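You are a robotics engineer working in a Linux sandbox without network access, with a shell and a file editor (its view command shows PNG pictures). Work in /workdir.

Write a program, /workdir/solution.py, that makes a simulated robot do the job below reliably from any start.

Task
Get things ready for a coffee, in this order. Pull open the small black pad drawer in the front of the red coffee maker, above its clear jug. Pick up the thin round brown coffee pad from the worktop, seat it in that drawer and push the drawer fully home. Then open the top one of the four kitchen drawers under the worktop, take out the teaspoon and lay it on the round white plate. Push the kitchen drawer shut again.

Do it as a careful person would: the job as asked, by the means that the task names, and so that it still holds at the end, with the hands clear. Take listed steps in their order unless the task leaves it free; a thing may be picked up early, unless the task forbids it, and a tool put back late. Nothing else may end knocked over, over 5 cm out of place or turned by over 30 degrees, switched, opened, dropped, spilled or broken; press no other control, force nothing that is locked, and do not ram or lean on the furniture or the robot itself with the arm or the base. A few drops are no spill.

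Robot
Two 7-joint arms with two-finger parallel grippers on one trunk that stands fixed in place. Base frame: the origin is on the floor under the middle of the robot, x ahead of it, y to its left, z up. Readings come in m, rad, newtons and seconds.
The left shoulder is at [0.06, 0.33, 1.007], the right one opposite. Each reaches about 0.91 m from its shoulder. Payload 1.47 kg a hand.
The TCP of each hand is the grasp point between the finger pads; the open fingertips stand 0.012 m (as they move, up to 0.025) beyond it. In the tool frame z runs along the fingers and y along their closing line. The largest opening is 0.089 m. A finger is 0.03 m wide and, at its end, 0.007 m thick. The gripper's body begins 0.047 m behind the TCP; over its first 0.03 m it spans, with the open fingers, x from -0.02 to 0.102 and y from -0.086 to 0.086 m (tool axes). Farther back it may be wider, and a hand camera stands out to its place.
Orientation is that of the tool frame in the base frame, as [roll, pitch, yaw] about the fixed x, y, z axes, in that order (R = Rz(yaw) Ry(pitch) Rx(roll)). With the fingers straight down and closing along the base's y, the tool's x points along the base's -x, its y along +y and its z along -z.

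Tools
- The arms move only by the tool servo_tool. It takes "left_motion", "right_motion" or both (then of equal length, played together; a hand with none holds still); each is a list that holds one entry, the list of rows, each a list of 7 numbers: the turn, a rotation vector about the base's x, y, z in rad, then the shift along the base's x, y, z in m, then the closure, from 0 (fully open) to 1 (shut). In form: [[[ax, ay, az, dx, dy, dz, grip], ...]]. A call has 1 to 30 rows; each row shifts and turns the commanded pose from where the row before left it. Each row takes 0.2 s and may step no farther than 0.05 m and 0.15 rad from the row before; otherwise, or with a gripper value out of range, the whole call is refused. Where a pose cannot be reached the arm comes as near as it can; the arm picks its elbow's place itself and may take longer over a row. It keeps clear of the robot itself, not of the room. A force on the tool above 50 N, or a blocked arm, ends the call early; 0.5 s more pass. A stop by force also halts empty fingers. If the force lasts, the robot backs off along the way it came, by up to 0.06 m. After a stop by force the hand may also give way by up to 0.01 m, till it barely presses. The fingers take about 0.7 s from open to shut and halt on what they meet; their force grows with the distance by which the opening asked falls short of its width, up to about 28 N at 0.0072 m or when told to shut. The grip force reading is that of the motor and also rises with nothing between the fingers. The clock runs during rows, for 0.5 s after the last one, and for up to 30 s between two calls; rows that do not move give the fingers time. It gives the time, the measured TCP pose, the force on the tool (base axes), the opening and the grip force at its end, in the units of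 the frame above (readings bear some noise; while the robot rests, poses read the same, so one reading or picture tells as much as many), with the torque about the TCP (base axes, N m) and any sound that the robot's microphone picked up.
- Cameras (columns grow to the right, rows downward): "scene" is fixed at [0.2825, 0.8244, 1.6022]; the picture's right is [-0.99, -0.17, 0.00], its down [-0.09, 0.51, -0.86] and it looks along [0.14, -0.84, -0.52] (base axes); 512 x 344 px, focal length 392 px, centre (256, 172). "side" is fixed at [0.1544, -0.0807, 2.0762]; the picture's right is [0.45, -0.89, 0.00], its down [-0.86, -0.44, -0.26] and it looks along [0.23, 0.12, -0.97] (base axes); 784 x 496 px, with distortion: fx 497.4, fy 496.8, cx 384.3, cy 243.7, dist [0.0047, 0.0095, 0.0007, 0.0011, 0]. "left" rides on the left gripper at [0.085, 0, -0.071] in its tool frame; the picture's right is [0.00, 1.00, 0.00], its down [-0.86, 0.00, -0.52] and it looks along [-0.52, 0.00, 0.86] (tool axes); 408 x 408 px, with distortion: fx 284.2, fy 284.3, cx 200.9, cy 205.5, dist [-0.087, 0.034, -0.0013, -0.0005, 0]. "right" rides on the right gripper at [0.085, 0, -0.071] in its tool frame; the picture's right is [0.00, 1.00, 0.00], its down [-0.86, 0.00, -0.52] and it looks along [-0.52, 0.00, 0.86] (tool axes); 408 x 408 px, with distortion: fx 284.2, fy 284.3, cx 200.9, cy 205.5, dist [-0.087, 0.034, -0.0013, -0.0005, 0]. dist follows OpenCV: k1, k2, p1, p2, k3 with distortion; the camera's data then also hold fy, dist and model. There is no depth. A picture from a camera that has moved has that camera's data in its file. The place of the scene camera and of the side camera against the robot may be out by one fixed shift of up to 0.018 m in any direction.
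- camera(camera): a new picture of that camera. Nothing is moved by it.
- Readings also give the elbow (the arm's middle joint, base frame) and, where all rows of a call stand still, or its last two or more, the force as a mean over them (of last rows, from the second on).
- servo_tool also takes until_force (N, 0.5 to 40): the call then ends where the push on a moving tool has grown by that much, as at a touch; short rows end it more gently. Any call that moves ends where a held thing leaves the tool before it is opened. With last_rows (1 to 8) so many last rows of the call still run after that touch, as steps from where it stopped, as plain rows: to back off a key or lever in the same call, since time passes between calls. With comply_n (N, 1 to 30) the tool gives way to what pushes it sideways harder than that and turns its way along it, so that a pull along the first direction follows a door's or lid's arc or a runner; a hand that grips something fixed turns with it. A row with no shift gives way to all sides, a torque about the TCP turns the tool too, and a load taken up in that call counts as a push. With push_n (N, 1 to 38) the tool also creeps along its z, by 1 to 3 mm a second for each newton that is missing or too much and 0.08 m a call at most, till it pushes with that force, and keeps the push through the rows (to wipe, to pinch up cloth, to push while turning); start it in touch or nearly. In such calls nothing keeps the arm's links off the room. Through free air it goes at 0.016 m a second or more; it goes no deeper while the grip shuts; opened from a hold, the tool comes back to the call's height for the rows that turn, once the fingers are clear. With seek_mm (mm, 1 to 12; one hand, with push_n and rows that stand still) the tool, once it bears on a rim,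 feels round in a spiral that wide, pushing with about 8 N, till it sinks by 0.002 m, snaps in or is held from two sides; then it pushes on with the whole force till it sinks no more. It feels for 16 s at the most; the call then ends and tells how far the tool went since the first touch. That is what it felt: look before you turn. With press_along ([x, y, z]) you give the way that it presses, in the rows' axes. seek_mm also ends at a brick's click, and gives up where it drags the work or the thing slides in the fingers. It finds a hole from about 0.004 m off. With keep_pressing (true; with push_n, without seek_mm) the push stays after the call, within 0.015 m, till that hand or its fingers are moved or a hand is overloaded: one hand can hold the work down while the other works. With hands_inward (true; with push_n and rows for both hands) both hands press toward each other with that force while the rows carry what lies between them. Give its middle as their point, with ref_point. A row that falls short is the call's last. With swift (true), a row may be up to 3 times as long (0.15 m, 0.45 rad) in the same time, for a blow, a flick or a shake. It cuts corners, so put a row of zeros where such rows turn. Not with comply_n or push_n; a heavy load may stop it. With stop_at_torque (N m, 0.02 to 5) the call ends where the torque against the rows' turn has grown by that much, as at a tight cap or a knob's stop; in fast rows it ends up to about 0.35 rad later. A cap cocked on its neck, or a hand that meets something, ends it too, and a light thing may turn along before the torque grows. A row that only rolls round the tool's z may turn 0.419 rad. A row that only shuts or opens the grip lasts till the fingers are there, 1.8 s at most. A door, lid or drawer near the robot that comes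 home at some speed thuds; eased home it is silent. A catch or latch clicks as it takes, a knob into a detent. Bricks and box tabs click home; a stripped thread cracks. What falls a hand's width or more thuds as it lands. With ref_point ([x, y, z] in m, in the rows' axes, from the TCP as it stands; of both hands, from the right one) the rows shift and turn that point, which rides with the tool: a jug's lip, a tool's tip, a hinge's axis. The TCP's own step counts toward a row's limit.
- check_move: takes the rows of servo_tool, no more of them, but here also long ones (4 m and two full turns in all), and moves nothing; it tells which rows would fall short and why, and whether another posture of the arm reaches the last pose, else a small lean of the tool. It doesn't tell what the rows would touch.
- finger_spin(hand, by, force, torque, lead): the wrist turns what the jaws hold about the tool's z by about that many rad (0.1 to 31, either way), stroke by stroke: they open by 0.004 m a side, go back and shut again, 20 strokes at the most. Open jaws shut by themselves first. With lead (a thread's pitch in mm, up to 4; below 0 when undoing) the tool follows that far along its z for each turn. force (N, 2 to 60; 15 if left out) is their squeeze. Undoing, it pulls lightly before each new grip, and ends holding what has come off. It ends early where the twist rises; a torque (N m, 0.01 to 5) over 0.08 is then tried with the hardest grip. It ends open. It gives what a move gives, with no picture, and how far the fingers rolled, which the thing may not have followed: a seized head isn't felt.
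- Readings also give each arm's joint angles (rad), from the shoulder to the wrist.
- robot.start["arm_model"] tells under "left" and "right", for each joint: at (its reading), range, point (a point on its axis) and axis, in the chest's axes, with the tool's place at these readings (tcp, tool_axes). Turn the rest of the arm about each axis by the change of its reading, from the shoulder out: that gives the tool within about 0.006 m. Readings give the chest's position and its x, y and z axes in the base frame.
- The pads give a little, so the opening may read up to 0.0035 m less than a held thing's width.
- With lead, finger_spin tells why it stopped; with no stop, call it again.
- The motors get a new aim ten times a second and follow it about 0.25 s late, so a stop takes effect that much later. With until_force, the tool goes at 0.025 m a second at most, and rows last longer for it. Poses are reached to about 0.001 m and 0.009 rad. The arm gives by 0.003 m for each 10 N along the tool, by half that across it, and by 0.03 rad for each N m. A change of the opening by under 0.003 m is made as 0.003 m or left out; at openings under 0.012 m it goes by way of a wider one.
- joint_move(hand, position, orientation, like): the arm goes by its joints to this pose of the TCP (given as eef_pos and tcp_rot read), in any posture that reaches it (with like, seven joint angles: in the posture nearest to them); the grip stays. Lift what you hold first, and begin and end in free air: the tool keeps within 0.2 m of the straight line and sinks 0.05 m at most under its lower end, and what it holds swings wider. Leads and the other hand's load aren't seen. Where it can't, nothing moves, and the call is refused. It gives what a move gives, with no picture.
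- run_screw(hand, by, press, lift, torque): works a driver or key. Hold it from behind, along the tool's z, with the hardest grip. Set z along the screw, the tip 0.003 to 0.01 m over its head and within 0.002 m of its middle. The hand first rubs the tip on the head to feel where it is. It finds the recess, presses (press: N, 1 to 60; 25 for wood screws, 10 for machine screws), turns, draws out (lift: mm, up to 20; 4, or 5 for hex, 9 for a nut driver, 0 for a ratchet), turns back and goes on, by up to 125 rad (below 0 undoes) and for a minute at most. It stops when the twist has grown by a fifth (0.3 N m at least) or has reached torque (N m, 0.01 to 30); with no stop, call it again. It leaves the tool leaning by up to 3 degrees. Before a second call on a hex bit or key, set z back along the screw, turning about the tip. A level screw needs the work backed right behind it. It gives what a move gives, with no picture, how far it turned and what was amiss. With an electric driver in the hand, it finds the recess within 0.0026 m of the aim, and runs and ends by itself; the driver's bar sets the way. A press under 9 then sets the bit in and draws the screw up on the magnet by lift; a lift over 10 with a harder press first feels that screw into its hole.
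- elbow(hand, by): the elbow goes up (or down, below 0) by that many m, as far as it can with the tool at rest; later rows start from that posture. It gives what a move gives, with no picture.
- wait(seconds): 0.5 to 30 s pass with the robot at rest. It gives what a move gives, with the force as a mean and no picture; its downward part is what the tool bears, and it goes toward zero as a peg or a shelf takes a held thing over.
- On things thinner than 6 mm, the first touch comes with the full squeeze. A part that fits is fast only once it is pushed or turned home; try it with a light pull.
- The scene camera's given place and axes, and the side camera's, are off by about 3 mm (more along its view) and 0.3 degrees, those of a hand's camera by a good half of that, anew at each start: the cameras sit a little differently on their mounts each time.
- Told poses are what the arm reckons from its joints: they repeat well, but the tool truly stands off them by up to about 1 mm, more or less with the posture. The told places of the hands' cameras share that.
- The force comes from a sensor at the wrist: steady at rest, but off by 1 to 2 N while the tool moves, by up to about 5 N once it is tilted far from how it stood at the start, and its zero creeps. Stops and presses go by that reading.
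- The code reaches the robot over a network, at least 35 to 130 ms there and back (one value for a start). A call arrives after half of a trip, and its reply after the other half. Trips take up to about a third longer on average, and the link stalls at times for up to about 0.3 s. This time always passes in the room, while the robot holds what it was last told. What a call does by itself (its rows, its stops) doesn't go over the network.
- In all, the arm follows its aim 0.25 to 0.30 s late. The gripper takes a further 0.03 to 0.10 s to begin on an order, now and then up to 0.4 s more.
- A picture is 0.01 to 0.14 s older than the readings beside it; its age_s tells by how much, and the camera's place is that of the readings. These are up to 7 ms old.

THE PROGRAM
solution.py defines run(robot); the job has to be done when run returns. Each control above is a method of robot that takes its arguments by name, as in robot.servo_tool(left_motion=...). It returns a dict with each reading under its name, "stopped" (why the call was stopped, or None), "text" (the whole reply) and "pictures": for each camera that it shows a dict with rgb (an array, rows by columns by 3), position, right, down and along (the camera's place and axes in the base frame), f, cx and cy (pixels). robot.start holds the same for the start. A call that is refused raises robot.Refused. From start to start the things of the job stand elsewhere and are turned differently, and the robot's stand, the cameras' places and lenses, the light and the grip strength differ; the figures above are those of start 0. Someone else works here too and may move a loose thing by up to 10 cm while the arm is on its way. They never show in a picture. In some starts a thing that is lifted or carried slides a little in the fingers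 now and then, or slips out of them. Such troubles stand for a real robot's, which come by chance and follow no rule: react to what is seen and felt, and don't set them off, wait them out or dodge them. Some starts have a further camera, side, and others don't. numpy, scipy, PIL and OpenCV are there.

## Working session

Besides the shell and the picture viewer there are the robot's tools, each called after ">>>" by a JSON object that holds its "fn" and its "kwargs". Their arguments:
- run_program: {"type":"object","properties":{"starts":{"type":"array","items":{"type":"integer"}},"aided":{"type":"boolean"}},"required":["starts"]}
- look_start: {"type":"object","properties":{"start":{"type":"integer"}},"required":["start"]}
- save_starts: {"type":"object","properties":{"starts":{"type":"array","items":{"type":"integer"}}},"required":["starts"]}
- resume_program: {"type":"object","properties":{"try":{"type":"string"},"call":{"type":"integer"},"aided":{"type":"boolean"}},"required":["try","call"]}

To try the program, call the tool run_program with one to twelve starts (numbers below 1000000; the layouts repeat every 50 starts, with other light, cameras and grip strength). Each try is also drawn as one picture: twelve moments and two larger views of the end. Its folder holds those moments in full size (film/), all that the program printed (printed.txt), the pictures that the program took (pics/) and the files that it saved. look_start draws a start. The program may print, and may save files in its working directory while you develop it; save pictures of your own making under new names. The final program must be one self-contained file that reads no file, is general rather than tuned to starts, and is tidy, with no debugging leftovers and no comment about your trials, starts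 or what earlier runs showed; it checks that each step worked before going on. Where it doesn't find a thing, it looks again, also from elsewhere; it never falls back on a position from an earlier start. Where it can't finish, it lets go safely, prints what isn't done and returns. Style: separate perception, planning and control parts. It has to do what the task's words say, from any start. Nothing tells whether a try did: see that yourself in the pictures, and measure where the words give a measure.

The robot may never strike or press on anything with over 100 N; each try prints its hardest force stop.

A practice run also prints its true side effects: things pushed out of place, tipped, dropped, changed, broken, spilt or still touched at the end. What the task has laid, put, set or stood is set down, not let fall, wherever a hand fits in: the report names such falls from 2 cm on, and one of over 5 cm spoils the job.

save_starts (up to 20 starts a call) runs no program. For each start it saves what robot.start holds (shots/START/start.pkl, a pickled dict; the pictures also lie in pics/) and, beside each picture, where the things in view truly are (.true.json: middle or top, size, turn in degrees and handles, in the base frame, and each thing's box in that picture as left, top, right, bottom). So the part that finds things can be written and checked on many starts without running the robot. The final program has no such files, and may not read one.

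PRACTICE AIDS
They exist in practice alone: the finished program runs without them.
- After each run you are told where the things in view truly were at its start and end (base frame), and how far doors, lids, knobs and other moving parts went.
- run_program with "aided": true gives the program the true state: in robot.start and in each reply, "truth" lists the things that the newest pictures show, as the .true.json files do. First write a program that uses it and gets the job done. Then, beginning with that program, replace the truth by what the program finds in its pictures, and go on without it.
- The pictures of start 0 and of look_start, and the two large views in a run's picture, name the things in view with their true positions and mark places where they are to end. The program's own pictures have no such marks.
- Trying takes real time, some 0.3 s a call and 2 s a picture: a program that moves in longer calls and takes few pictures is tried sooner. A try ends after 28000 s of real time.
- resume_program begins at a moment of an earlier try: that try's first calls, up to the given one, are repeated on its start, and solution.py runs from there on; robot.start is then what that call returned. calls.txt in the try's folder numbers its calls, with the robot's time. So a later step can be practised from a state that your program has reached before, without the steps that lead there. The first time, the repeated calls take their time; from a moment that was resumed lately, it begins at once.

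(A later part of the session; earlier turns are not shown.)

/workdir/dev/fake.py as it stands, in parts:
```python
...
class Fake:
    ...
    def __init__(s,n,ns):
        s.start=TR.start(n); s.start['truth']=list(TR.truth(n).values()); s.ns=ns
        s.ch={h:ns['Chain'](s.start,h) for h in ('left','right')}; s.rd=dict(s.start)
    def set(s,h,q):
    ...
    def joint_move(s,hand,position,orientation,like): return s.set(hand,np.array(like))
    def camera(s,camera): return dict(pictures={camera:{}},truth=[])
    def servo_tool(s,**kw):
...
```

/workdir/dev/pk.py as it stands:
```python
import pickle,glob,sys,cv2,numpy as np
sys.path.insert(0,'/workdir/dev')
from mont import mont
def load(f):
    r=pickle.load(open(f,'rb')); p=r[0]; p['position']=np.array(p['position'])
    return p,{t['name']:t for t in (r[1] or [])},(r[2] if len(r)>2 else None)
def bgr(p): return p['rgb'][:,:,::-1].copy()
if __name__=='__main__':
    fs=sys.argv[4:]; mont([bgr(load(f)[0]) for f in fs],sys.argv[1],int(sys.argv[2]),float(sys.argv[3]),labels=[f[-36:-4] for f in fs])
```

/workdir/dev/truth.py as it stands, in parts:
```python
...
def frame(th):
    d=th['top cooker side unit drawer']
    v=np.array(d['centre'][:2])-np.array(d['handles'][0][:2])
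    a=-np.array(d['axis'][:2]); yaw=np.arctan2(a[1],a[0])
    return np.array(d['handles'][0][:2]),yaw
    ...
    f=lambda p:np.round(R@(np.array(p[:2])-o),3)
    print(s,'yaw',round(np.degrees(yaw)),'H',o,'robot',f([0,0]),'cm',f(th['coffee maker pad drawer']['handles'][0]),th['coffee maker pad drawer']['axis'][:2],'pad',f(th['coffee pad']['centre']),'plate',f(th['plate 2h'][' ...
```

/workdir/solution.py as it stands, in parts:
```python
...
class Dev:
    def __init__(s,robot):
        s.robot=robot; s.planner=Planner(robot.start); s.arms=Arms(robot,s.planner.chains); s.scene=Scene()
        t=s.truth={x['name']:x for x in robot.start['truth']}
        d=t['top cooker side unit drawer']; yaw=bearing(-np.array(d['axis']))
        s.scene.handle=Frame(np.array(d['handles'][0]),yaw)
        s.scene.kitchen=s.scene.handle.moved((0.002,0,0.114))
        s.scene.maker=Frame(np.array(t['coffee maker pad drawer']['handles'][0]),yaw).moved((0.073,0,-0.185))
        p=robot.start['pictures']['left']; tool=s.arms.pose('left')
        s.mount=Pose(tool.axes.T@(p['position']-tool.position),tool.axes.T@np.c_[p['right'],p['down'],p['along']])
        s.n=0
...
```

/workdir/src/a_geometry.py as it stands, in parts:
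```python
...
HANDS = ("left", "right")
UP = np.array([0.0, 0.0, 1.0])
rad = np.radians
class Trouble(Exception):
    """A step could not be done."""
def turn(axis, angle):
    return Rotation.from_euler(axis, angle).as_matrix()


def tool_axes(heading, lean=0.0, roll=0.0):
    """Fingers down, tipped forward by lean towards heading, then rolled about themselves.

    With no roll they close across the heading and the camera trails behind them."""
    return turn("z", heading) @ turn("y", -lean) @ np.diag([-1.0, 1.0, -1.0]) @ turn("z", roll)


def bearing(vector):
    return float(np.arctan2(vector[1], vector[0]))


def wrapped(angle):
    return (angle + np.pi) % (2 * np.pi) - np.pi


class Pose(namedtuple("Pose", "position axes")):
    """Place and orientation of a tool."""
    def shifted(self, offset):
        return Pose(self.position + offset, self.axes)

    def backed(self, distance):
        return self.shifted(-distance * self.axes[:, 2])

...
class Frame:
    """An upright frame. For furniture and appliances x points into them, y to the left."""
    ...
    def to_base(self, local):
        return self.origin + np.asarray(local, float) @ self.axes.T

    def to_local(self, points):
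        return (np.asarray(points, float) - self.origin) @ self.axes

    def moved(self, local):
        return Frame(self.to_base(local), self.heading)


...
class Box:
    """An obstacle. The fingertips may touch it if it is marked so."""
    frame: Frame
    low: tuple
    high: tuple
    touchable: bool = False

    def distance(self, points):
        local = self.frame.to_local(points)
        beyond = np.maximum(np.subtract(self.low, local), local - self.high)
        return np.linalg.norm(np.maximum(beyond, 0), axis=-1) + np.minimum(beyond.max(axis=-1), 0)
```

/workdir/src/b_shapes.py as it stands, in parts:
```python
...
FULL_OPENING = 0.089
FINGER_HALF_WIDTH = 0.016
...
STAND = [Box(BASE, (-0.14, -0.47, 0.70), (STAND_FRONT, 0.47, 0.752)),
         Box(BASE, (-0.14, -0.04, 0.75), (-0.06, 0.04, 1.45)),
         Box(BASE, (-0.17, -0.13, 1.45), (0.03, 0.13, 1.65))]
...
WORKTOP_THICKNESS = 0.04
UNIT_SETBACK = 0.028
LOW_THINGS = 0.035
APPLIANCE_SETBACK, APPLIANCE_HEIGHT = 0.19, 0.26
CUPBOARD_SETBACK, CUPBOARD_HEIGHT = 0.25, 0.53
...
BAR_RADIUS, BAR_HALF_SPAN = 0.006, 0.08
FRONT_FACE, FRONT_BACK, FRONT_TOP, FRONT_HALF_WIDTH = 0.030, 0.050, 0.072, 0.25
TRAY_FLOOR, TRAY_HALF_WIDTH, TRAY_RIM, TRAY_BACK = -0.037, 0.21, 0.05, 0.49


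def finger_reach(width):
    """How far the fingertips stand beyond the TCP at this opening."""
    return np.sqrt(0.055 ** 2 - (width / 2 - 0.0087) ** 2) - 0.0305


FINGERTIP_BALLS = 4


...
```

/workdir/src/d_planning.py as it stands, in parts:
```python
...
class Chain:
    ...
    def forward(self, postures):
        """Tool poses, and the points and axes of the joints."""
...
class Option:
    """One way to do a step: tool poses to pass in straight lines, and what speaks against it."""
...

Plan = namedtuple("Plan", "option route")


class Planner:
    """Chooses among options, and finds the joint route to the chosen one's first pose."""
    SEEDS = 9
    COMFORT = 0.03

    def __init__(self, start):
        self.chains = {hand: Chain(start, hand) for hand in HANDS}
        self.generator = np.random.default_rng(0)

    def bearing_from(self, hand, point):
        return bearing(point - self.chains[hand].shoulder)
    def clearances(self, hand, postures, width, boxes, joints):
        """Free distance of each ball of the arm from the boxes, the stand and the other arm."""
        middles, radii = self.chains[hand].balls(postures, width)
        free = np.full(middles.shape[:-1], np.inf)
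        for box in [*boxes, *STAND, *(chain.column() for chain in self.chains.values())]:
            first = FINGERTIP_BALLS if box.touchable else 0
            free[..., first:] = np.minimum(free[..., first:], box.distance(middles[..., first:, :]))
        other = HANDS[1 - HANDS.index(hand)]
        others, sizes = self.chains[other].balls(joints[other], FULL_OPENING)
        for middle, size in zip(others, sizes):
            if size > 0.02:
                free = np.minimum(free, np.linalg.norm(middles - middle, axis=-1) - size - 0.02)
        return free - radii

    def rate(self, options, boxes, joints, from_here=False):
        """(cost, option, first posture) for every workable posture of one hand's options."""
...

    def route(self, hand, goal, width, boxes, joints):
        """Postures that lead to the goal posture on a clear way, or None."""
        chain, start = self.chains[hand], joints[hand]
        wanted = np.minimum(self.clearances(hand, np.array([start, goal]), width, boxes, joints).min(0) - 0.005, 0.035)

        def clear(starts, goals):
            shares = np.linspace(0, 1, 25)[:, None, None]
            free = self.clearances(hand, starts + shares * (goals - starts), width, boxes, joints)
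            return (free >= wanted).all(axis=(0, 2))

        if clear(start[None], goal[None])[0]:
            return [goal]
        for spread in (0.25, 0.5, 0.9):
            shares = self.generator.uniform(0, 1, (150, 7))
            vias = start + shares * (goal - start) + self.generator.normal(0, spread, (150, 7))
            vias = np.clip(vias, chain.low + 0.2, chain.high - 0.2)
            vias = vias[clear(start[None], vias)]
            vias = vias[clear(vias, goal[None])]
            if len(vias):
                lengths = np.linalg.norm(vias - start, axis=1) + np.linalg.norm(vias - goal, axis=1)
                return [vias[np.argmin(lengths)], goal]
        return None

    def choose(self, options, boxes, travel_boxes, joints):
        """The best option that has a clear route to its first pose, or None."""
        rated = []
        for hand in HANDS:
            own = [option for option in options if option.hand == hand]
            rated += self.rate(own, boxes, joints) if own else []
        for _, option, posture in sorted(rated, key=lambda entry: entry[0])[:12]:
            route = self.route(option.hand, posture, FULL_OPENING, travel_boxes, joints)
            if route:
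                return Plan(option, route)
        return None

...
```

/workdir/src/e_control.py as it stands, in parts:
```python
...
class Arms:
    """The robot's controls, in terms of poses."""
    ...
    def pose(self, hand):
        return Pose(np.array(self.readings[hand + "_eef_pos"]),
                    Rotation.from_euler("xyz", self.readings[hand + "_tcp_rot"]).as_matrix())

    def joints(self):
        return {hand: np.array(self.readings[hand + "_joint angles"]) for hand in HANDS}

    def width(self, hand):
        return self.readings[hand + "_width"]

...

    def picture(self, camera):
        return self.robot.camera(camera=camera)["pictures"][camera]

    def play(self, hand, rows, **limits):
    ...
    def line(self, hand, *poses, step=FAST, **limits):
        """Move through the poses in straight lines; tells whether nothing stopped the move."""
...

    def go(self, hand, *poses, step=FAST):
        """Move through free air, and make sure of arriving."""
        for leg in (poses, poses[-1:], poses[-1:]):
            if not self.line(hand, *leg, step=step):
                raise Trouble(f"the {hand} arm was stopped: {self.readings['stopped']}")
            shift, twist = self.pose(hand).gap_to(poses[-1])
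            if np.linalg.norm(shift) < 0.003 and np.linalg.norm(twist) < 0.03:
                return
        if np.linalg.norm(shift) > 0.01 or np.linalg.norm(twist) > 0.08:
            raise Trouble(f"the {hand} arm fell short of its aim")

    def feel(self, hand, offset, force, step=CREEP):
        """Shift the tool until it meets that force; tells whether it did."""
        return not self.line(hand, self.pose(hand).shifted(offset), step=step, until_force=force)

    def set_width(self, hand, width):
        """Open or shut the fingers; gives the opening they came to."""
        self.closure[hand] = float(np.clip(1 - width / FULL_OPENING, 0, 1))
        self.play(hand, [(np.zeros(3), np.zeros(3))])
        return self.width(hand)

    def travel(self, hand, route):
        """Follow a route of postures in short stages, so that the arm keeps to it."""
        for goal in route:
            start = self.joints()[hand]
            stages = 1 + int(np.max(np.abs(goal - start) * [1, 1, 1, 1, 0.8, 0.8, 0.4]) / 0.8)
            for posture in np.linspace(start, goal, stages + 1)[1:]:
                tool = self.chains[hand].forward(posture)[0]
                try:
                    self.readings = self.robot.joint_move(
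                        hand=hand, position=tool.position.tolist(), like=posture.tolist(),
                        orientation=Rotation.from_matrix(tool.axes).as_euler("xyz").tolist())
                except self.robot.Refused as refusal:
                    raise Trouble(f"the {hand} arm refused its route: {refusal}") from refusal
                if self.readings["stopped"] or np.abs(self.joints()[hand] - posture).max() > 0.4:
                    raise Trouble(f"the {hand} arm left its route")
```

View /workdir/view/m.png

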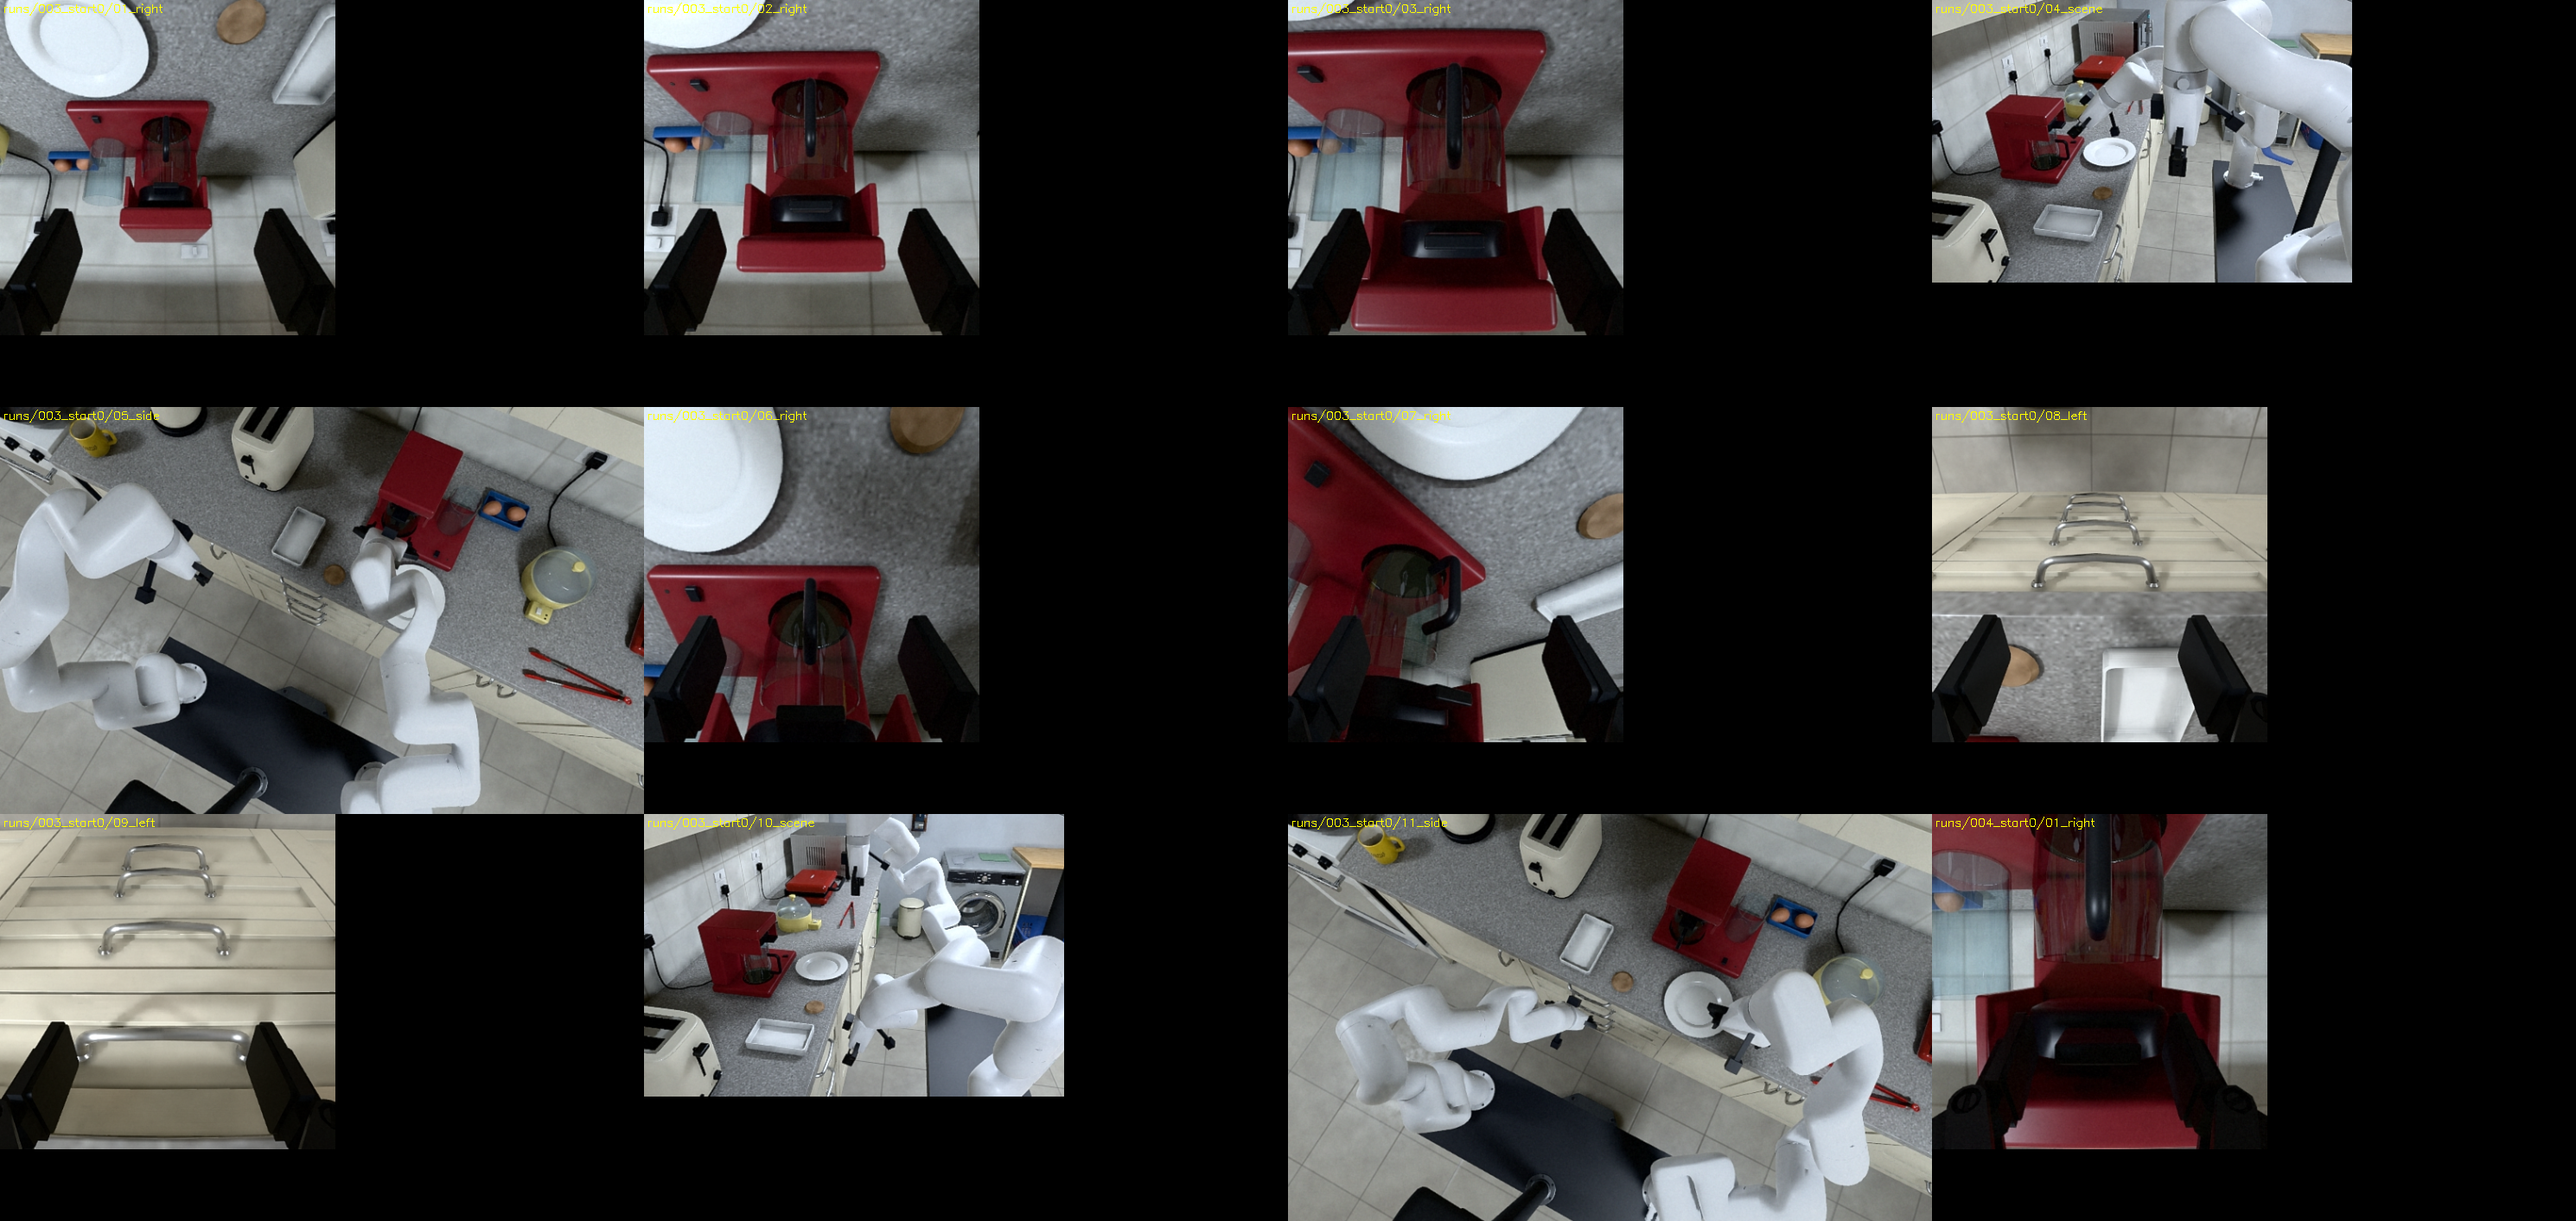

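```bash
cd /workdir; python3 - <<'EOF'
import re
s=open('src/a_geometry.py').read()
s=s.replace('''    """An obstacle. The fingertips may touch it if it is marked so."""
    frame: Frame
    low: tuple
    high: tuple
    touchable: bool = False
''','''    """An obstacle. So many of the hand's balls, from the fingertips on, are free to meet it."""
    frame: Frame
    low: tuple
    high: tuple
    exempt: int = 0
''')
s=s.replace('''def wrapped(angle):''','''def towards(heading):
    return np.array([np.cos(heading), np.sin(heading), 0.0])


def other_than(hand):
    return HANDS[1 - HANDS.index(hand)]


def wrapped(angle):''')
open('src/a_geometry.py','w').write(s)

s=open('src/b_shapes.py').read()
s=s.replace('''FRONT_FACE, FRONT_BACK, FRONT_TOP, FRONT_HALF_WIDTH = 0.030, 0.050, 0.072, 0.25
TRAY_FLOOR, TRAY_HALF_WIDTH, TRAY_RIM, TRAY_BACK = -0.037, 0.21, 0.05, 0.49
''','''FRONT_FACE, FRONT_BACK, FRONT_TOP, FRONT_HALF_WIDTH = 0.041, 0.059, 0.072, 0.297
TRAY_FRONT, TRAY_BACK, TRAY_FLOOR, TRAY_RIM, TRAY_HALF_WIDTH = 0.071, 0.49, -0.037, 0.041, 0.25
DRAWER_TRAVEL = 0.46

# Coffee maker, from the worktop under the middle of its shut pad drawer (the basket).
MAKER_BASE = (-0.075, -0.1995, 0.0), (0.135, 0.0855, 0.03)
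MAKER_LID = (-0.061, -0.075, 0.217), (0.135, 0.075, 0.25)
MAKER_HEAD = (-0.057, -0.075, 0.161), (0.135, 0.075, 0.25)
MAKER_JUG = (-0.095, -0.05, 0.03), (0.06, 0.05, 0.137)
MAKER_TANK = (0.0, -0.19, 0.03), (0.135, 0.075, 0.2)
TAB_ROOT, TAB_END, TAB_WIDTH, TAB_HEIGHT = -0.055, -0.090, 0.04, 0.185
BASKET_FLOOR, BASKET_RIM, BASKET_HALF_WIDTH, BASKET_TRAVEL = 0.173, 0.195, 0.047, 0.115

PAD_RADIUS, PAD_THICKNESS = 0.033, 0.011
PLATE_RADIUS, PLATE_RIM, PLATE_FLOOR = 0.1, 0.022, 0.005
SPOON_LENGTH, SPOON_BOWL_LENGTH, SPOON_BOWL_WIDTH, SPOON_HEIGHT = 0.14, 0.046, 0.029, 0.008
''')
s=s.replace("UNIT_SETBACK = 0.028","UNIT_SETBACK = 0.038")
s=s.replace("FINGERTIP_BALLS = 4\n","FINGERTIP_BALLS, FINGER_BALLS = 4, 10\n")
open('src/b_shapes.py','w').write(s)

s=open('src/d_planning.py').read()
s=s.replace('''            first = FINGERTIP_BALLS if box.touchable else 0
            free[..., first:] = np.minimum(free[..., first:], box.distance(middles[..., first:, :]))
        other = HANDS[1 - HANDS.index(hand)]
''','''            free[..., box.exempt:] = np.minimum(free[..., box.exempt:], box.distance(middles[..., box.exempt:, :]))
        other = other_than(hand)
''')
i=s.index('    def choose(self, options')
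s=s[:i]+'''    def ranked(self, options, boxes, joints, from_here=False):
        """(option, first posture) for all that works, the best first. An idle arm counts as parked."""
        rated = []
        for hand in HANDS:
            own = [option for option in options if option.hand == hand]
            if own:
                rated += self.rate(own, boxes, {**joints, **self.parked, hand: joints[hand]}, from_here)
        return [entry[1:] for entry in sorted(rated, key=lambda entry: entry[0])]


'''
s=s.replace('''Plan = namedtuple("Plan", "option route")


''','')
s=s.replace('''        self.generator = np.random.default_rng(0)
''','''        self.generator = np.random.default_rng(0)
        self.parked = {}
''')
s=s.replace('''"""Chooses among options, and finds the joint route to the chosen one's first pose."""''','''"""Ranks options, and finds joint routes to their first poses."""''')
open('src/d_planning.py','w').write(s)
EOF
cat > src/d_scene.py <<'EOF'
@dataclass
class Scene:
    """What has been found so far."""
    kitchen: Frame
    maker: Frame = None
    handle: Frame = None
    basket_out: float = 0.0
    drawer_out: float = 0.0

    def basket(self):
        return self.maker.moved((-self.basket_out, 0, 0))

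    def drawer(self):
        return self.handle.moved((-self.drawer_out, 0, 0))

    def obstacles(self, travelling=False):
        """While the arm travels, the fingers keep clear of everything as well."""
        kitchen = self.kitchen
        boxes = [Box(kitchen, (0, -3, -WORKTOP_THICKNESS), (1, 3, 0), FINGERTIP_BALLS),
                 Box(kitchen, (0, -3, 0), (1, 3, LOW_THINGS), FINGER_BALLS),
                 Box(kitchen, (CUPBOARD_SETBACK, -3, CUPBOARD_HEIGHT), (1, 3, 2)),
                 *self.appliances(), *self.units()]
        return [replace(box, exempt=0) for box in boxes] if travelling else boxes

    def appliances(self):
        """The coffee maker, and room for others like it along the back of the worktop."""
        if self.maker is None:
            return [Box(self.kitchen, (APPLIANCE_SETBACK, -3, 0), (1, 3, APPLIANCE_HEIGHT))]
        place, half = self.kitchen.to_local(self.maker.origin)[1], BASKET_HALF_WIDTH
        return [Box(self.kitchen, (APPLIANCE_SETBACK, place + 0.3, 0), (1, 3, APPLIANCE_HEIGHT)),
                Box(self.kitchen, (APPLIANCE_SETBACK, -3, 0), (1, place - 0.3, APPLIANCE_HEIGHT)),
                Box(self.basket(), (TAB_END, -half, BASKET_FLOOR - 0.005), (half, half, BASKET_RIM), FINGER_BALLS),
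                *(Box(self.maker, *part, FINGERTIP_BALLS) for part in (MAKER_BASE, MAKER_HEAD, MAKER_JUG, MAKER_TANK))]

    def units(self):
        """The fronts under the worktop with their handles, and the drawer if it is open."""
        if self.handle is None:
            return [Box(self.kitchen, (-0.015, -3, -1), (1, 3, 0))]
        shut, drawer, wide = self.handle, self.drawer(), FRONT_HALF_WIDTH
        boxes = [Box(shut, (-0.01, -3, -1), (1, -wide, FRONT_TOP)), Box(shut, (-0.01, wide, -1), (1, 3, FRONT_TOP)),
                 Box(shut, (-0.01, -wide, -1), (1, wide, -FRONT_TOP - 0.04)),
                 Box(drawer, (-BAR_RADIUS, -BAR_HALF_SPAN, -BAR_RADIUS), (FRONT_FACE, BAR_HALF_SPAN, BAR_RADIUS), FINGER_BALLS),
                 Box(drawer, (FRONT_FACE, -wide, -FRONT_TOP), (FRONT_BACK, wide, FRONT_TOP), FINGERTIP_BALLS),
                 Box(drawer, (FRONT_BACK, -wide, -FRONT_TOP), (TRAY_FRONT, wide, TRAY_RIM), FINGERTIP_BALLS),
                 Box(drawer, (FRONT_BACK, -wide, -FRONT_TOP), (TRAY_BACK, wide, TRAY_FLOOR), FINGER_BALLS)]
        for side in (-wide, TRAY_HALF_WIDTH):
            boxes.append(Box(drawer, (FRONT_BACK, side, -FRONT_TOP), (TRAY_BACK, side + wide - TRAY_HALF_WIDTH, TRAY_RIM)))
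        return boxes

    def drawer_room(self):
        """How far the kitchen drawer can come out before it nears the robot's own stand."""
        outs = np.arange(0.0, DRAWER_TRAVEL, 0.002)
        outline = [(FRONT_FACE, y, -FRONT_TOP) for y in np.linspace(-FRONT_HALF_WIDTH, FRONT_HALF_WIDTH, 61)]
        free = [STAND[0].distance(self.handle.moved((-out, 0, 0)).to_base(outline)).min() > 0.008 for out in outs]
        return float(outs[np.argmin(free + [False]) - 1])


def lowest_corner(axes, width):
    """How far the lowest corner of the fingertips lies under their middle."""
    return FINGER_HALF_WIDTH * abs(axes[2, 0]) + width / 2 * abs(axes[2, 1])


def tips_at(point, axes, width):
    """The pose that has the middle of the fingertips at the point."""
    return Pose(np.asarray(point, float), axes).backed(finger_reach(width))


def parking_options(hand, shoulder):
    side = np.sign(shoulder[1])
    return [Option(hand, [Pose(shoulder + 0.3 * towards(side * rad(swing)) + 0.26 * UP, tool_axes(side * rad(swing), 0, rad(roll)))],
                   FULL_OPENING, abs(swing - 70) / 40) for swing, roll in product((50, 70, 90), (-90, 0, 90))]


def viewing_options(mounts, target, eyes, heading):
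    """Poses that aim a hand's camera at the target from one of the eyes; earlier eyes are better."""
    options = []
    for (hand, mount), (rank, eye), roll in product(mounts.items(), enumerate(eyes), (0, -35, 35, 180, 145, -145)):
        along = (target - eye) / np.linalg.norm(target - eye)
        right = np.cross(towards(heading) + 0.5 * UP, along)
        right /= np.linalg.norm(right)
        axes = np.column_stack([right, np.cross(along, right), along]) @ turn("z", rad(roll)) @ mount.axes.T
        options.append(Option(hand, [Pose(eye - axes @ mount.position, axes)], FULL_OPENING,
                              0.8 * rank + abs(np.sin(rad(roll)))))
    return options


def tab_options(scene, end):
    """Pinch the pad drawer's tab by its sides and slide it till it is that far out."""
    options = []
    for hand, lean, roll in product(HANDS, rad([45, 60, 75]), rad([0, 180])):
        tips = np.array([TAB_ROOT - 0.005 - FINGER_HALF_WIDTH * np.cos(lean), 0, TAB_HEIGHT - 0.012 * np.cos(lean)])
        first, last = (tips_at(scene.maker.to_base(tips - (out, 0, 0)), tool_axes(scene.maker.heading, lean, roll), TAB_WIDTH)
                       for out in (scene.basket_out, end))
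        options.append(Option(hand, [first.backed(0.07), first, last, last.backed(0.06)], 0.062, abs(lean - rad(60))))
    return options


def pad_hold(point, heading, lean, roll):
    """The pose in which the fingers hold a level pad by its edge; the point is under the pad's middle."""
    axes = tool_axes(heading, lean, roll)
    ahead = FINGER_HALF_WIDTH * np.cos(lean) * min(1.0, lean / rad(25)) * 0.75
    tips = point + (lowest_corner(axes, 0) + 0.001) * UP + ahead * towards(heading)
    return tips_at(tips, axes, 2 * PAD_RADIUS)


def handle_options(scene, end):
    """Take the drawer's handle from the front and slide it till it is that far out."""
    options = []
    for hand, lean, roll, swing in product(HANDS, rad([55, 65, 75]), rad([90, -90]), rad([-40, -20, 0, 20, 40])):
        axes = tool_axes(scene.handle.heading, lean, roll) @ turn("y", swing)
        first, last = (Pose(scene.handle.to_base((-out, 0, 0)), axes).backed(0.004) for out in (scene.drawer_out, end))
        options.append(Option(hand, [first.backed(0.07), first, last, last.backed(0.06)], 0.04, abs(swing)))
    return options


def rim_options(scene, end):
    """Take the upper edge of the drawer's front from above and slide it till it is that far out."""
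    options = []
    for hand, lean, roll, along in product(HANDS, rad([-20, 0, 20]), rad([0, 180]), np.linspace(-0.18, 0.18, 7)):
        axes = tool_axes(scene.handle.heading + rad(90), lean, roll)
        first, last = (Pose(scene.handle.to_base(((FRONT_FACE + FRONT_BACK) / 2 - out, along, FRONT_TOP + 0.006)), axes)
                       for out in (scene.drawer_out, end))
        options.append(Option(hand, [first.shifted(0.08 * UP), first, last, last.shifted(0.08 * UP)], 0.045,
                              1.5 * abs(lean) + 3 * abs(along)))
    return options


EOF
python3 - <<'EOF'
s=open('/workdir/src/e_control.py').read()
i=s.index('    def travel(')
s=s[:i]+'''    def travel(self, hand, route):
        """Follow a route of postures in short stages; tells whether the arm kept to it."""
        for goal in route:
            start = self.joints()[hand]
            stages = 1 + int(np.max(np.abs(goal - start) * [1, 1, 1, 1, 0.8, 0.8, 0.4]) / 0.8)
            for posture in np.linspace(start, goal, stages + 1)[1:]:
                tool = self.chains[hand].forward(posture)[0]
                try:
                    self.readings = self.robot.joint_move(
                        hand=hand, position=tool.position.tolist(), like=posture.tolist(),
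                        orientation=Rotation.from_matrix(tool.axes).as_euler("xyz").tolist())
                except self.robot.Refused:
                    return False
                if self.readings["stopped"]:
                    raise Trouble(f"the {hand} arm was stopped on its way: {self.readings['stopped']}")
                if np.abs(self.joints()[hand] - posture).max() > 0.4:
                    return False
        return True


class Mover:
    """Brings one hand at a time to its work, while the other waits at the side."""

    def __init__(self, robot, scene):
        self.scene, self.planner = scene, Planner(robot.start)
        self.arms = Arms(robot, self.planner.chains)
        self.mounts = {hand: self.mount(robot.start["pictures"][hand], self.arms.pose(hand)) for hand in HANDS}

    @staticmethod
    def mount(picture, tool):
        """The pose of a hand's camera in its tool frame."""
        axes = np.column_stack([picture["right"], picture["down"], picture["along"]])
        return Pose((picture["position"] - tool.position) @ tool.axes, tool.axes.T @ axes)

    def arrive(self, hand, posture):
        """Travel to the posture, by a new route if the arm does not keep to the first."""
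        for attempt in range(3):
            route = self.planner.route(hand, posture, self.arms.width(hand), self.scene.obstacles(travelling=True),
                                       self.arms.joints(), roundabout=attempt > 0)
            if route is None:
                return False
            if self.arms.travel(hand, route):
                return True
        return False

    def park(self, hand):
        if hand in self.planner.parked and np.abs(self.arms.joints()[hand] - self.planner.parked[hand]).max() < 0.1:
            return
        options = parking_options(hand, self.planner.chains[hand].shoulder)
        for _, posture in self.planner.ranked(options, self.scene.obstacles(travelling=True), self.arms.joints())[:8]:
            if self.arrive(hand, posture):
                self.planner.parked[hand] = self.arms.joints()[hand]
                return
        raise Trouble(f"the {hand} arm finds no way to the side")

    def begin(self, options, obstacles=None):
        """Go to the first pose of the best option and give that option, or None if none works."""
        for option, posture in self.planner.ranked(options, obstacles or self.scene.obstacles(), self.arms.joints())[:12]:
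            self.park(other_than(option.hand))
            if self.arrive(option.hand, posture):
                self.arms.go(option.hand, option.poses[0], width=option.width)
                return option
        return None

    def view(self, target, eyes, hands=HANDS):
        """A hand camera's view of the target, or None if no hand gets to one of the eyes."""
        options = viewing_options({hand: self.mounts[hand] for hand in hands}, target, eyes, self.scene.kitchen.heading)
        option = self.begin(options, self.scene.obstacles(travelling=True))
        return self.arms.view(option.hand) if option else None


'''
s=s.replace('''    def picture(self, camera):
        return self.robot.camera(camera=camera)["pictures"][camera]
''','''    def view(self, camera):
        return View(self.robot.camera(camera=camera)["pictures"][camera], camera)
''')
s=s.replace('''    def go(self, hand, *poses, step=FAST):
        """Move through free air, and make sure of arriving."""
''','''    def go(self, hand, *poses, step=FAST, width=None):
        """Move through free air, and make sure of arriving."""
        if width is not None and abs(width - self.width(hand)) > 0.002:
            self.set_width(hand, width)
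''')
open('/workdir/src/e_control.py','w').write(s)
s=open('/workdir/src/d_planning.py').read()
s=s.replace("def route(self, hand, goal, width, boxes, joints):","def route(self, hand, goal, width, boxes, joints, roundabout=False):")
s=s.replace("if clear(start[None], goal[None])[0]:","if not roundabout and clear(start[None], goal[None])[0]:")
s=s.replace("for spread in (0.25, 0.5, 0.9):","for spread in (0.25, 0.5, 0.9)[roundabout:]:")
open('/workdir/src/d_planning.py','w').write(s)
EOF
cat > src/c_perception.py <<'EOF'
# ======================================================================================
# Perception: finding things in pictures
# ======================================================================================

class View:
    """A picture with the geometry of its camera."""

    def __init__(self, picture, camera):
        self.camera, self.rgb = camera, picture["rgb"]
        self.eye = np.array(picture["position"], float)
        self.axes = np.array([picture["right"], picture["down"], picture["along"]], float)
        self.focal = np.array([picture["f"], picture.get("fy", picture["f"])], float)
        self.centre = np.array([picture["cx"], picture["cy"]], float)
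        self.distortion = np.array(picture.get("dist", np.zeros(5)), float)


EOF
cat > dev/hooks.py <<'EOF'
# ---- development hooks
import pickle, time
TRUTH={}; TAG=['x']; COUNT=[0]
def _view(self,camera):
    rep=self.robot.camera(camera=camera); p=rep['pictures'][camera]
    for x in rep.get('truth',[]): TRUTH[x['name']]=x
    COUNT[0]+=1
    if 'rgb' not in p: return type('V',(),dict(camera=camera,seen={}))
    v=View(p,camera); v.seen={x['name']:x for x in rep.get('truth',[])}
    q=dict(p); q['rgb']=cv2.imencode('.png',p['rgb'])[1]
    pickle.dump((q,list(TRUTH.values()),{k:v for k,v in self.readings.items() if k not in('pictures','arm_model','text','truth')},camera,list(v.seen)),open('%02d_%s.pkl'%(COUNT[0],TAG[0]),'wb'))
    return v
Arms.view=_view
def tag(t): TAG[0]=t
def log(*a):
    with open('log.txt','a') as f: print(*a,file=f)
def show(arms,h,t):
    l=arms.readings
    log(t,h,'t',l['t'],'p',l[h+'_eef_pos'],'F',l[h+'_ft_force'],'w',l[h+'_width'],'q',np.round(l[h+'_joint angles'],2),'stop',l['stopped'],[x for x in l.get('text','').split('\n') if 'sound' in x.lower() or 'heard' in x.lower()])
def true_scene(robot):
    for x in robot.start['truth']: TRUTH[x['name']]=x
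    d=TRUTH['top cooker side unit drawer']; yaw=bearing(-np.array(d['axis']))
    h=Frame(np.array(d['handles'][0]),yaw)
    return Scene(h.moved((0.002,0,0.114)),Frame(np.array(TRUTH['coffee maker pad drawer']['handles'][0]),yaw).moved((0.073,0,-0.185)),h)
EOF
sed -i 's/    r=pickle.load(open(f,.rb.)); p=r\[0\];/    r=pickle.load(open(f,"rb")); p=r[0]; p["rgb"]=p["rgb"] if p["rgb"].ndim==3 else cv2.imdecode(p["rgb"],1); p["camera"]=r[3] if len(r)>3 else None; p["seen"]=r[4] if len(r)>4 else None;/' dev/pk.py
cat > dev/e5.py <<'EOF'
def run(robot):
    sc=true_scene(robot); M=Mover(robot,sc); A=M.arms
    M.park('left'); M.park('right')
    o=M.begin(tab_options(sc,0.113)); h=o.hand; show(A,h,'tab'); tag('tab'); A.view(h)
    A.line(h,o.poses[1],step=0.008); A.set_width(h,0); show(A,h,'grip')
    for x in (0.005,0.03,0.08,0.113):
        A.line(h,o.poses[1].shifted(-x*sc.maker.inward),step=0.006); show(A,h,'pull')
    A.set_width(h,0.062); A.go(h,o.poses[3]); sc.basket_out=0.113
    tag('basket'); b=sc.basket(); M.view(b.to_base((0,0,BASKET_FLOOR)),[b.to_base((-0.13,0,0.38)),b.to_base((-0.18,0,0.36))]); log(TRUTH['coffee maker pad drawer'],TRUTH['coffee basket'])
    top=sc.kitchen.origin[2]
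    for k,(lean,roll) in enumerate(((0,0),(15,0),(45,180),(25,0))):
        c=np.array(TRUTH['coffee pad']['centre']); c[2]=top
        os=[]
        for hand in HANDS:
          for dh in (-30,0,30):
            p=pad_hold(c,sc.kitchen.heading+rad(dh),rad(lean),rad(roll)); ps=[p.shifted(0.08*UP),p]
            if k==3:
                s=pad_hold(b.to_base((0,0,BASKET_FLOOR)),sc.maker.heading,rad(lean),rad(roll))
                ps+=[Pose(np.r_[(p.position-0.04*sc.kitchen.inward)[:2],s.position[2]+0.05],p.axes),s.shifted(0.05*UP),s]
            os.append(Option(hand,ps,0.08,abs(dh)/60))
        o=M.begin(os)
        if o is None: log('no option',lean); continue
        h=o.hand; tag('pad%d'%lean); A.view(h)
        A.go(h,o.poses[1].shifted(0.01*UP)); A.feel(h,-0.02*UP,4); show(A,h,'touch'); log('aim',o.poses[1].position)
        A.go(h,o.poses[1],step=0.003); A.set_width(h,0); show(A,h,'grip'); A.go(h,o.poses[0],step=0.015); show(A,h,'lift'); A.view(h); log(lean,TRUTH['coffee pad'])
        if k<3:
            A.go(h,o.poses[1].shifted(0.005*UP)); A.feel(h,-0.01*UP,3); show(A,h,'down'); A.set_width(h,0.08); A.go(h,o.poses[0]); A.view(h); log(TRUTH['coffee pad'])
        else:
            A.go(h,o.poses[2],o.poses[3],step=0.02); tag('over'); A.view(h); log(TRUTH['coffee pad'])
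            A.feel(h,-0.052*UP,3); show(A,h,'seat'); log('aim',o.poses[4].position); A.view(h); log(TRUTH['coffee pad'])
            A.set_width(h,0.071); show(A,h,'open'); A.view(h); log(TRUTH['coffee pad']); A.go(h,o.poses[3],step=0.01)
            tag('seated'); M.view(b.to_base((0,0,BASKET_FLOOR)),[b.to_base((-0.13,0,0.38)),b.to_base((-0.18,0,0.36))]); log(TRUTH['coffee pad'],TRUTH['coffee basket'])
    o=M.begin(tab_options(sc,0.0),replace(sc,basket_out=0).obstacles()); h=o.hand; show(A,h,'tab')
    A.line(h,o.poses[1],step=0.008); A.set_width(h,0); show(A,h,'grip')
    for x in (0.005,0.05,0.10,0.108):
        A.line(h,o.poses[1].shifted(x*sc.maker.inward),step=0.006); show(A,h,'push')
    A.feel(h,0.012*sc.maker.inward,4); show(A,h,'home')
    A.set_width(h,0.062); A.go(h,o.poses[3]); sc.basket_out=0; tag('home'); A.view(h); log(TRUTH['coffee maker pad drawer'],TRUTH['coffee basket'])
EOF
cat > dev/build.sh <<'EOF'
#!/bin/bash
cd /workdir; cat src/a_* src/b_* src/c_* src/d_planning.py src/d_scene.py src/e_* "$@" > solution.py
EOF
chmod +x dev/build.sh; dev/build.sh dev/hooks.py dev/e5.py; mkdir -p /tmp/w; cd /tmp/w; rm -f log.txt; sed -i "s/return dict(pictures={camera:{}},truth=\[\])/return dict(pictures={camera:{}},truth=[])/; s/s.rd=dict(s.start)$/s.rd=dict(s.start); s.rd['stopped']=None/" /workdir/dev/fake.py; python3 /workdir/dev/fake.py 0 5; cut -c1-170 log.txt | grep -E "no option|tab|seat" 
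```

```text
=== start 0
TIME 3.8
=== start 5
TIME 3.7
tab right t 0.0 p [0.6262, -0.05, 1.1356] F [0.0, 0.0, 0.0] w 0.062 q [ 0.55  0.01 -0.02  1.94 -1.16  0.5  -1.75] stop None []
seat right t 0.0 p [0.6649, -0.05, 1.1058] F [0.0, 0.0, 0.0] w 0.0 q [ 0.5   0.37  0.    1.31 -0.23  1.09 -2.58] stop None []
tab right t 0.0 p [0.5132, -0.05, 1.1356] F [0.0, 0.0, 0.0] w 0.062 q [ 0.57 -0.3   0.12  2.23 -1.14  0.62  1.47] stop None []
tab left t 0.0 p [0.5762, -0.1, 1.1356] F [0.0, 0.0, 0.0] w 0.062 q [ 0.82  0.22  0.05  1.65 -1.14  0.83 -1.64] stop None []
seat right t 0.0 p [0.6149, -0.1, 1.1058] F [0.0, 0.0, 0.0] w 0.0 q [ 0.48  0.11 -0.03  1.66 -0.22  0.99 -2.6 ] stop None []
tab left t 0.0 p [0.4632, -0.1, 1.1356] F [0.0, 0.0, 0.0] w 0.062 q [ 1.26  0.   -0.19  1.89 -1.15  0.99  1.63] stop None []
```

>>> {"fn": "run_program", "kwargs": {"starts": [5], "aided": true}}

```text
start 5: the program ran to its end; ended at 166 s after 108 calls; force stops 0; side effects: none; picture: runs/007_start5/film.png
truly, at the start (base frame, m): coffee maker pad drawer middle [0.714, -0.1, 1.09], slid to -0.0 (shut 0.0, open 0.115); coffee pad middle [0.496, 0.017, 0.915], turned 178.0 degrees; coffee basket top [0.725, -0.1, 1.083], turned -90.0 degrees; top cooker side unit drawer middle [0.675, 0.093, 0.778], slid to 0.0 (shut 0.0, open 0.475); plate 2h top [0.532, -0.14, 0.915], turned -92.0 degrees; coffee pad dish middle [0.55, 0.15, 0.922], turned -90.0 degrees
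truly, at the end (base frame, m): coffee maker pad drawer middle [0.719, -0.105, 1.09], slid to 0.0116 (shut 0.0, open 0.115); coffee pad middle [0.742, -0.1, 1.089], turned 159.0 degrees; coffee basket top [0.73, -0.106, 1.083], turned -96.0 degrees; top cooker side unit drawer middle [0.675, 0.093, 0.778], slid to 0.0 (shut 0.0, open 0.475); plate 2h top [0.525, -0.144, 0.915], turned -91.0 degrees; coffee jug middle [0.727, -0.103, 0.992], turned -98.0 degrees; plate middle [0.525, -0.144, 0.921], turned -91.0 degrees; coffee maker middle [0.766, -0.167, 1.035], turned -96.0 degrees; coffee maker switch middle [0.678, -0.241, 0.943], turned to -10.0 degrees (shut -10.0, open 10.0); coffee maker tank middle [0.813, -0.253, 1.01], turned -99.0 degrees; coffee pad dish middle [0.55, 0.15, 0.922], turned -90.0 degrees; egg middle [0.894, -0.333, 0.934], turned 54.0 degrees; coffee maker cord middle [0.99, -0.043, 0.95]
truly, parts that move: coffee maker pad drawer slides from 0 (shut) to 115 (open) mm: -0 at the start, -0 to 115 on the way, 11.6 at the end; top cooker side unit drawer slides from 0 (shut) to 475 (open) mm: 0 at the start, 0 to 0 on the way, 0 at the end; toaster lever slides from 0 (shut) to 76 (open) mm: -0 at the start, -0 to -0 on the way, -0 at the end; toaster cancel button slides from 0 (shut) to 2 (open) mm: -0 at the start, -0 to -0 on the way, -0 at the end; toaster browning dial turns from 0 (shut) to 250 (open) degrees: 100 at the start, 100 to 100 on the way, 100 at the end; coffee maker switch turns from -10 (shut) to 10 (open) degrees: -10 at the start, -10 to -10 on the way, -10 at the end; coffee maker socket switch turns from -10 (shut) to 10 (open) degrees: 10 at the start, 10 to 10 on the way, 10 at the end; second cooker side unit drawer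 slides from 0 (shut) to 475 (open) mm: 0 at the start, 0 to 0 on the way, 0 at the end
```

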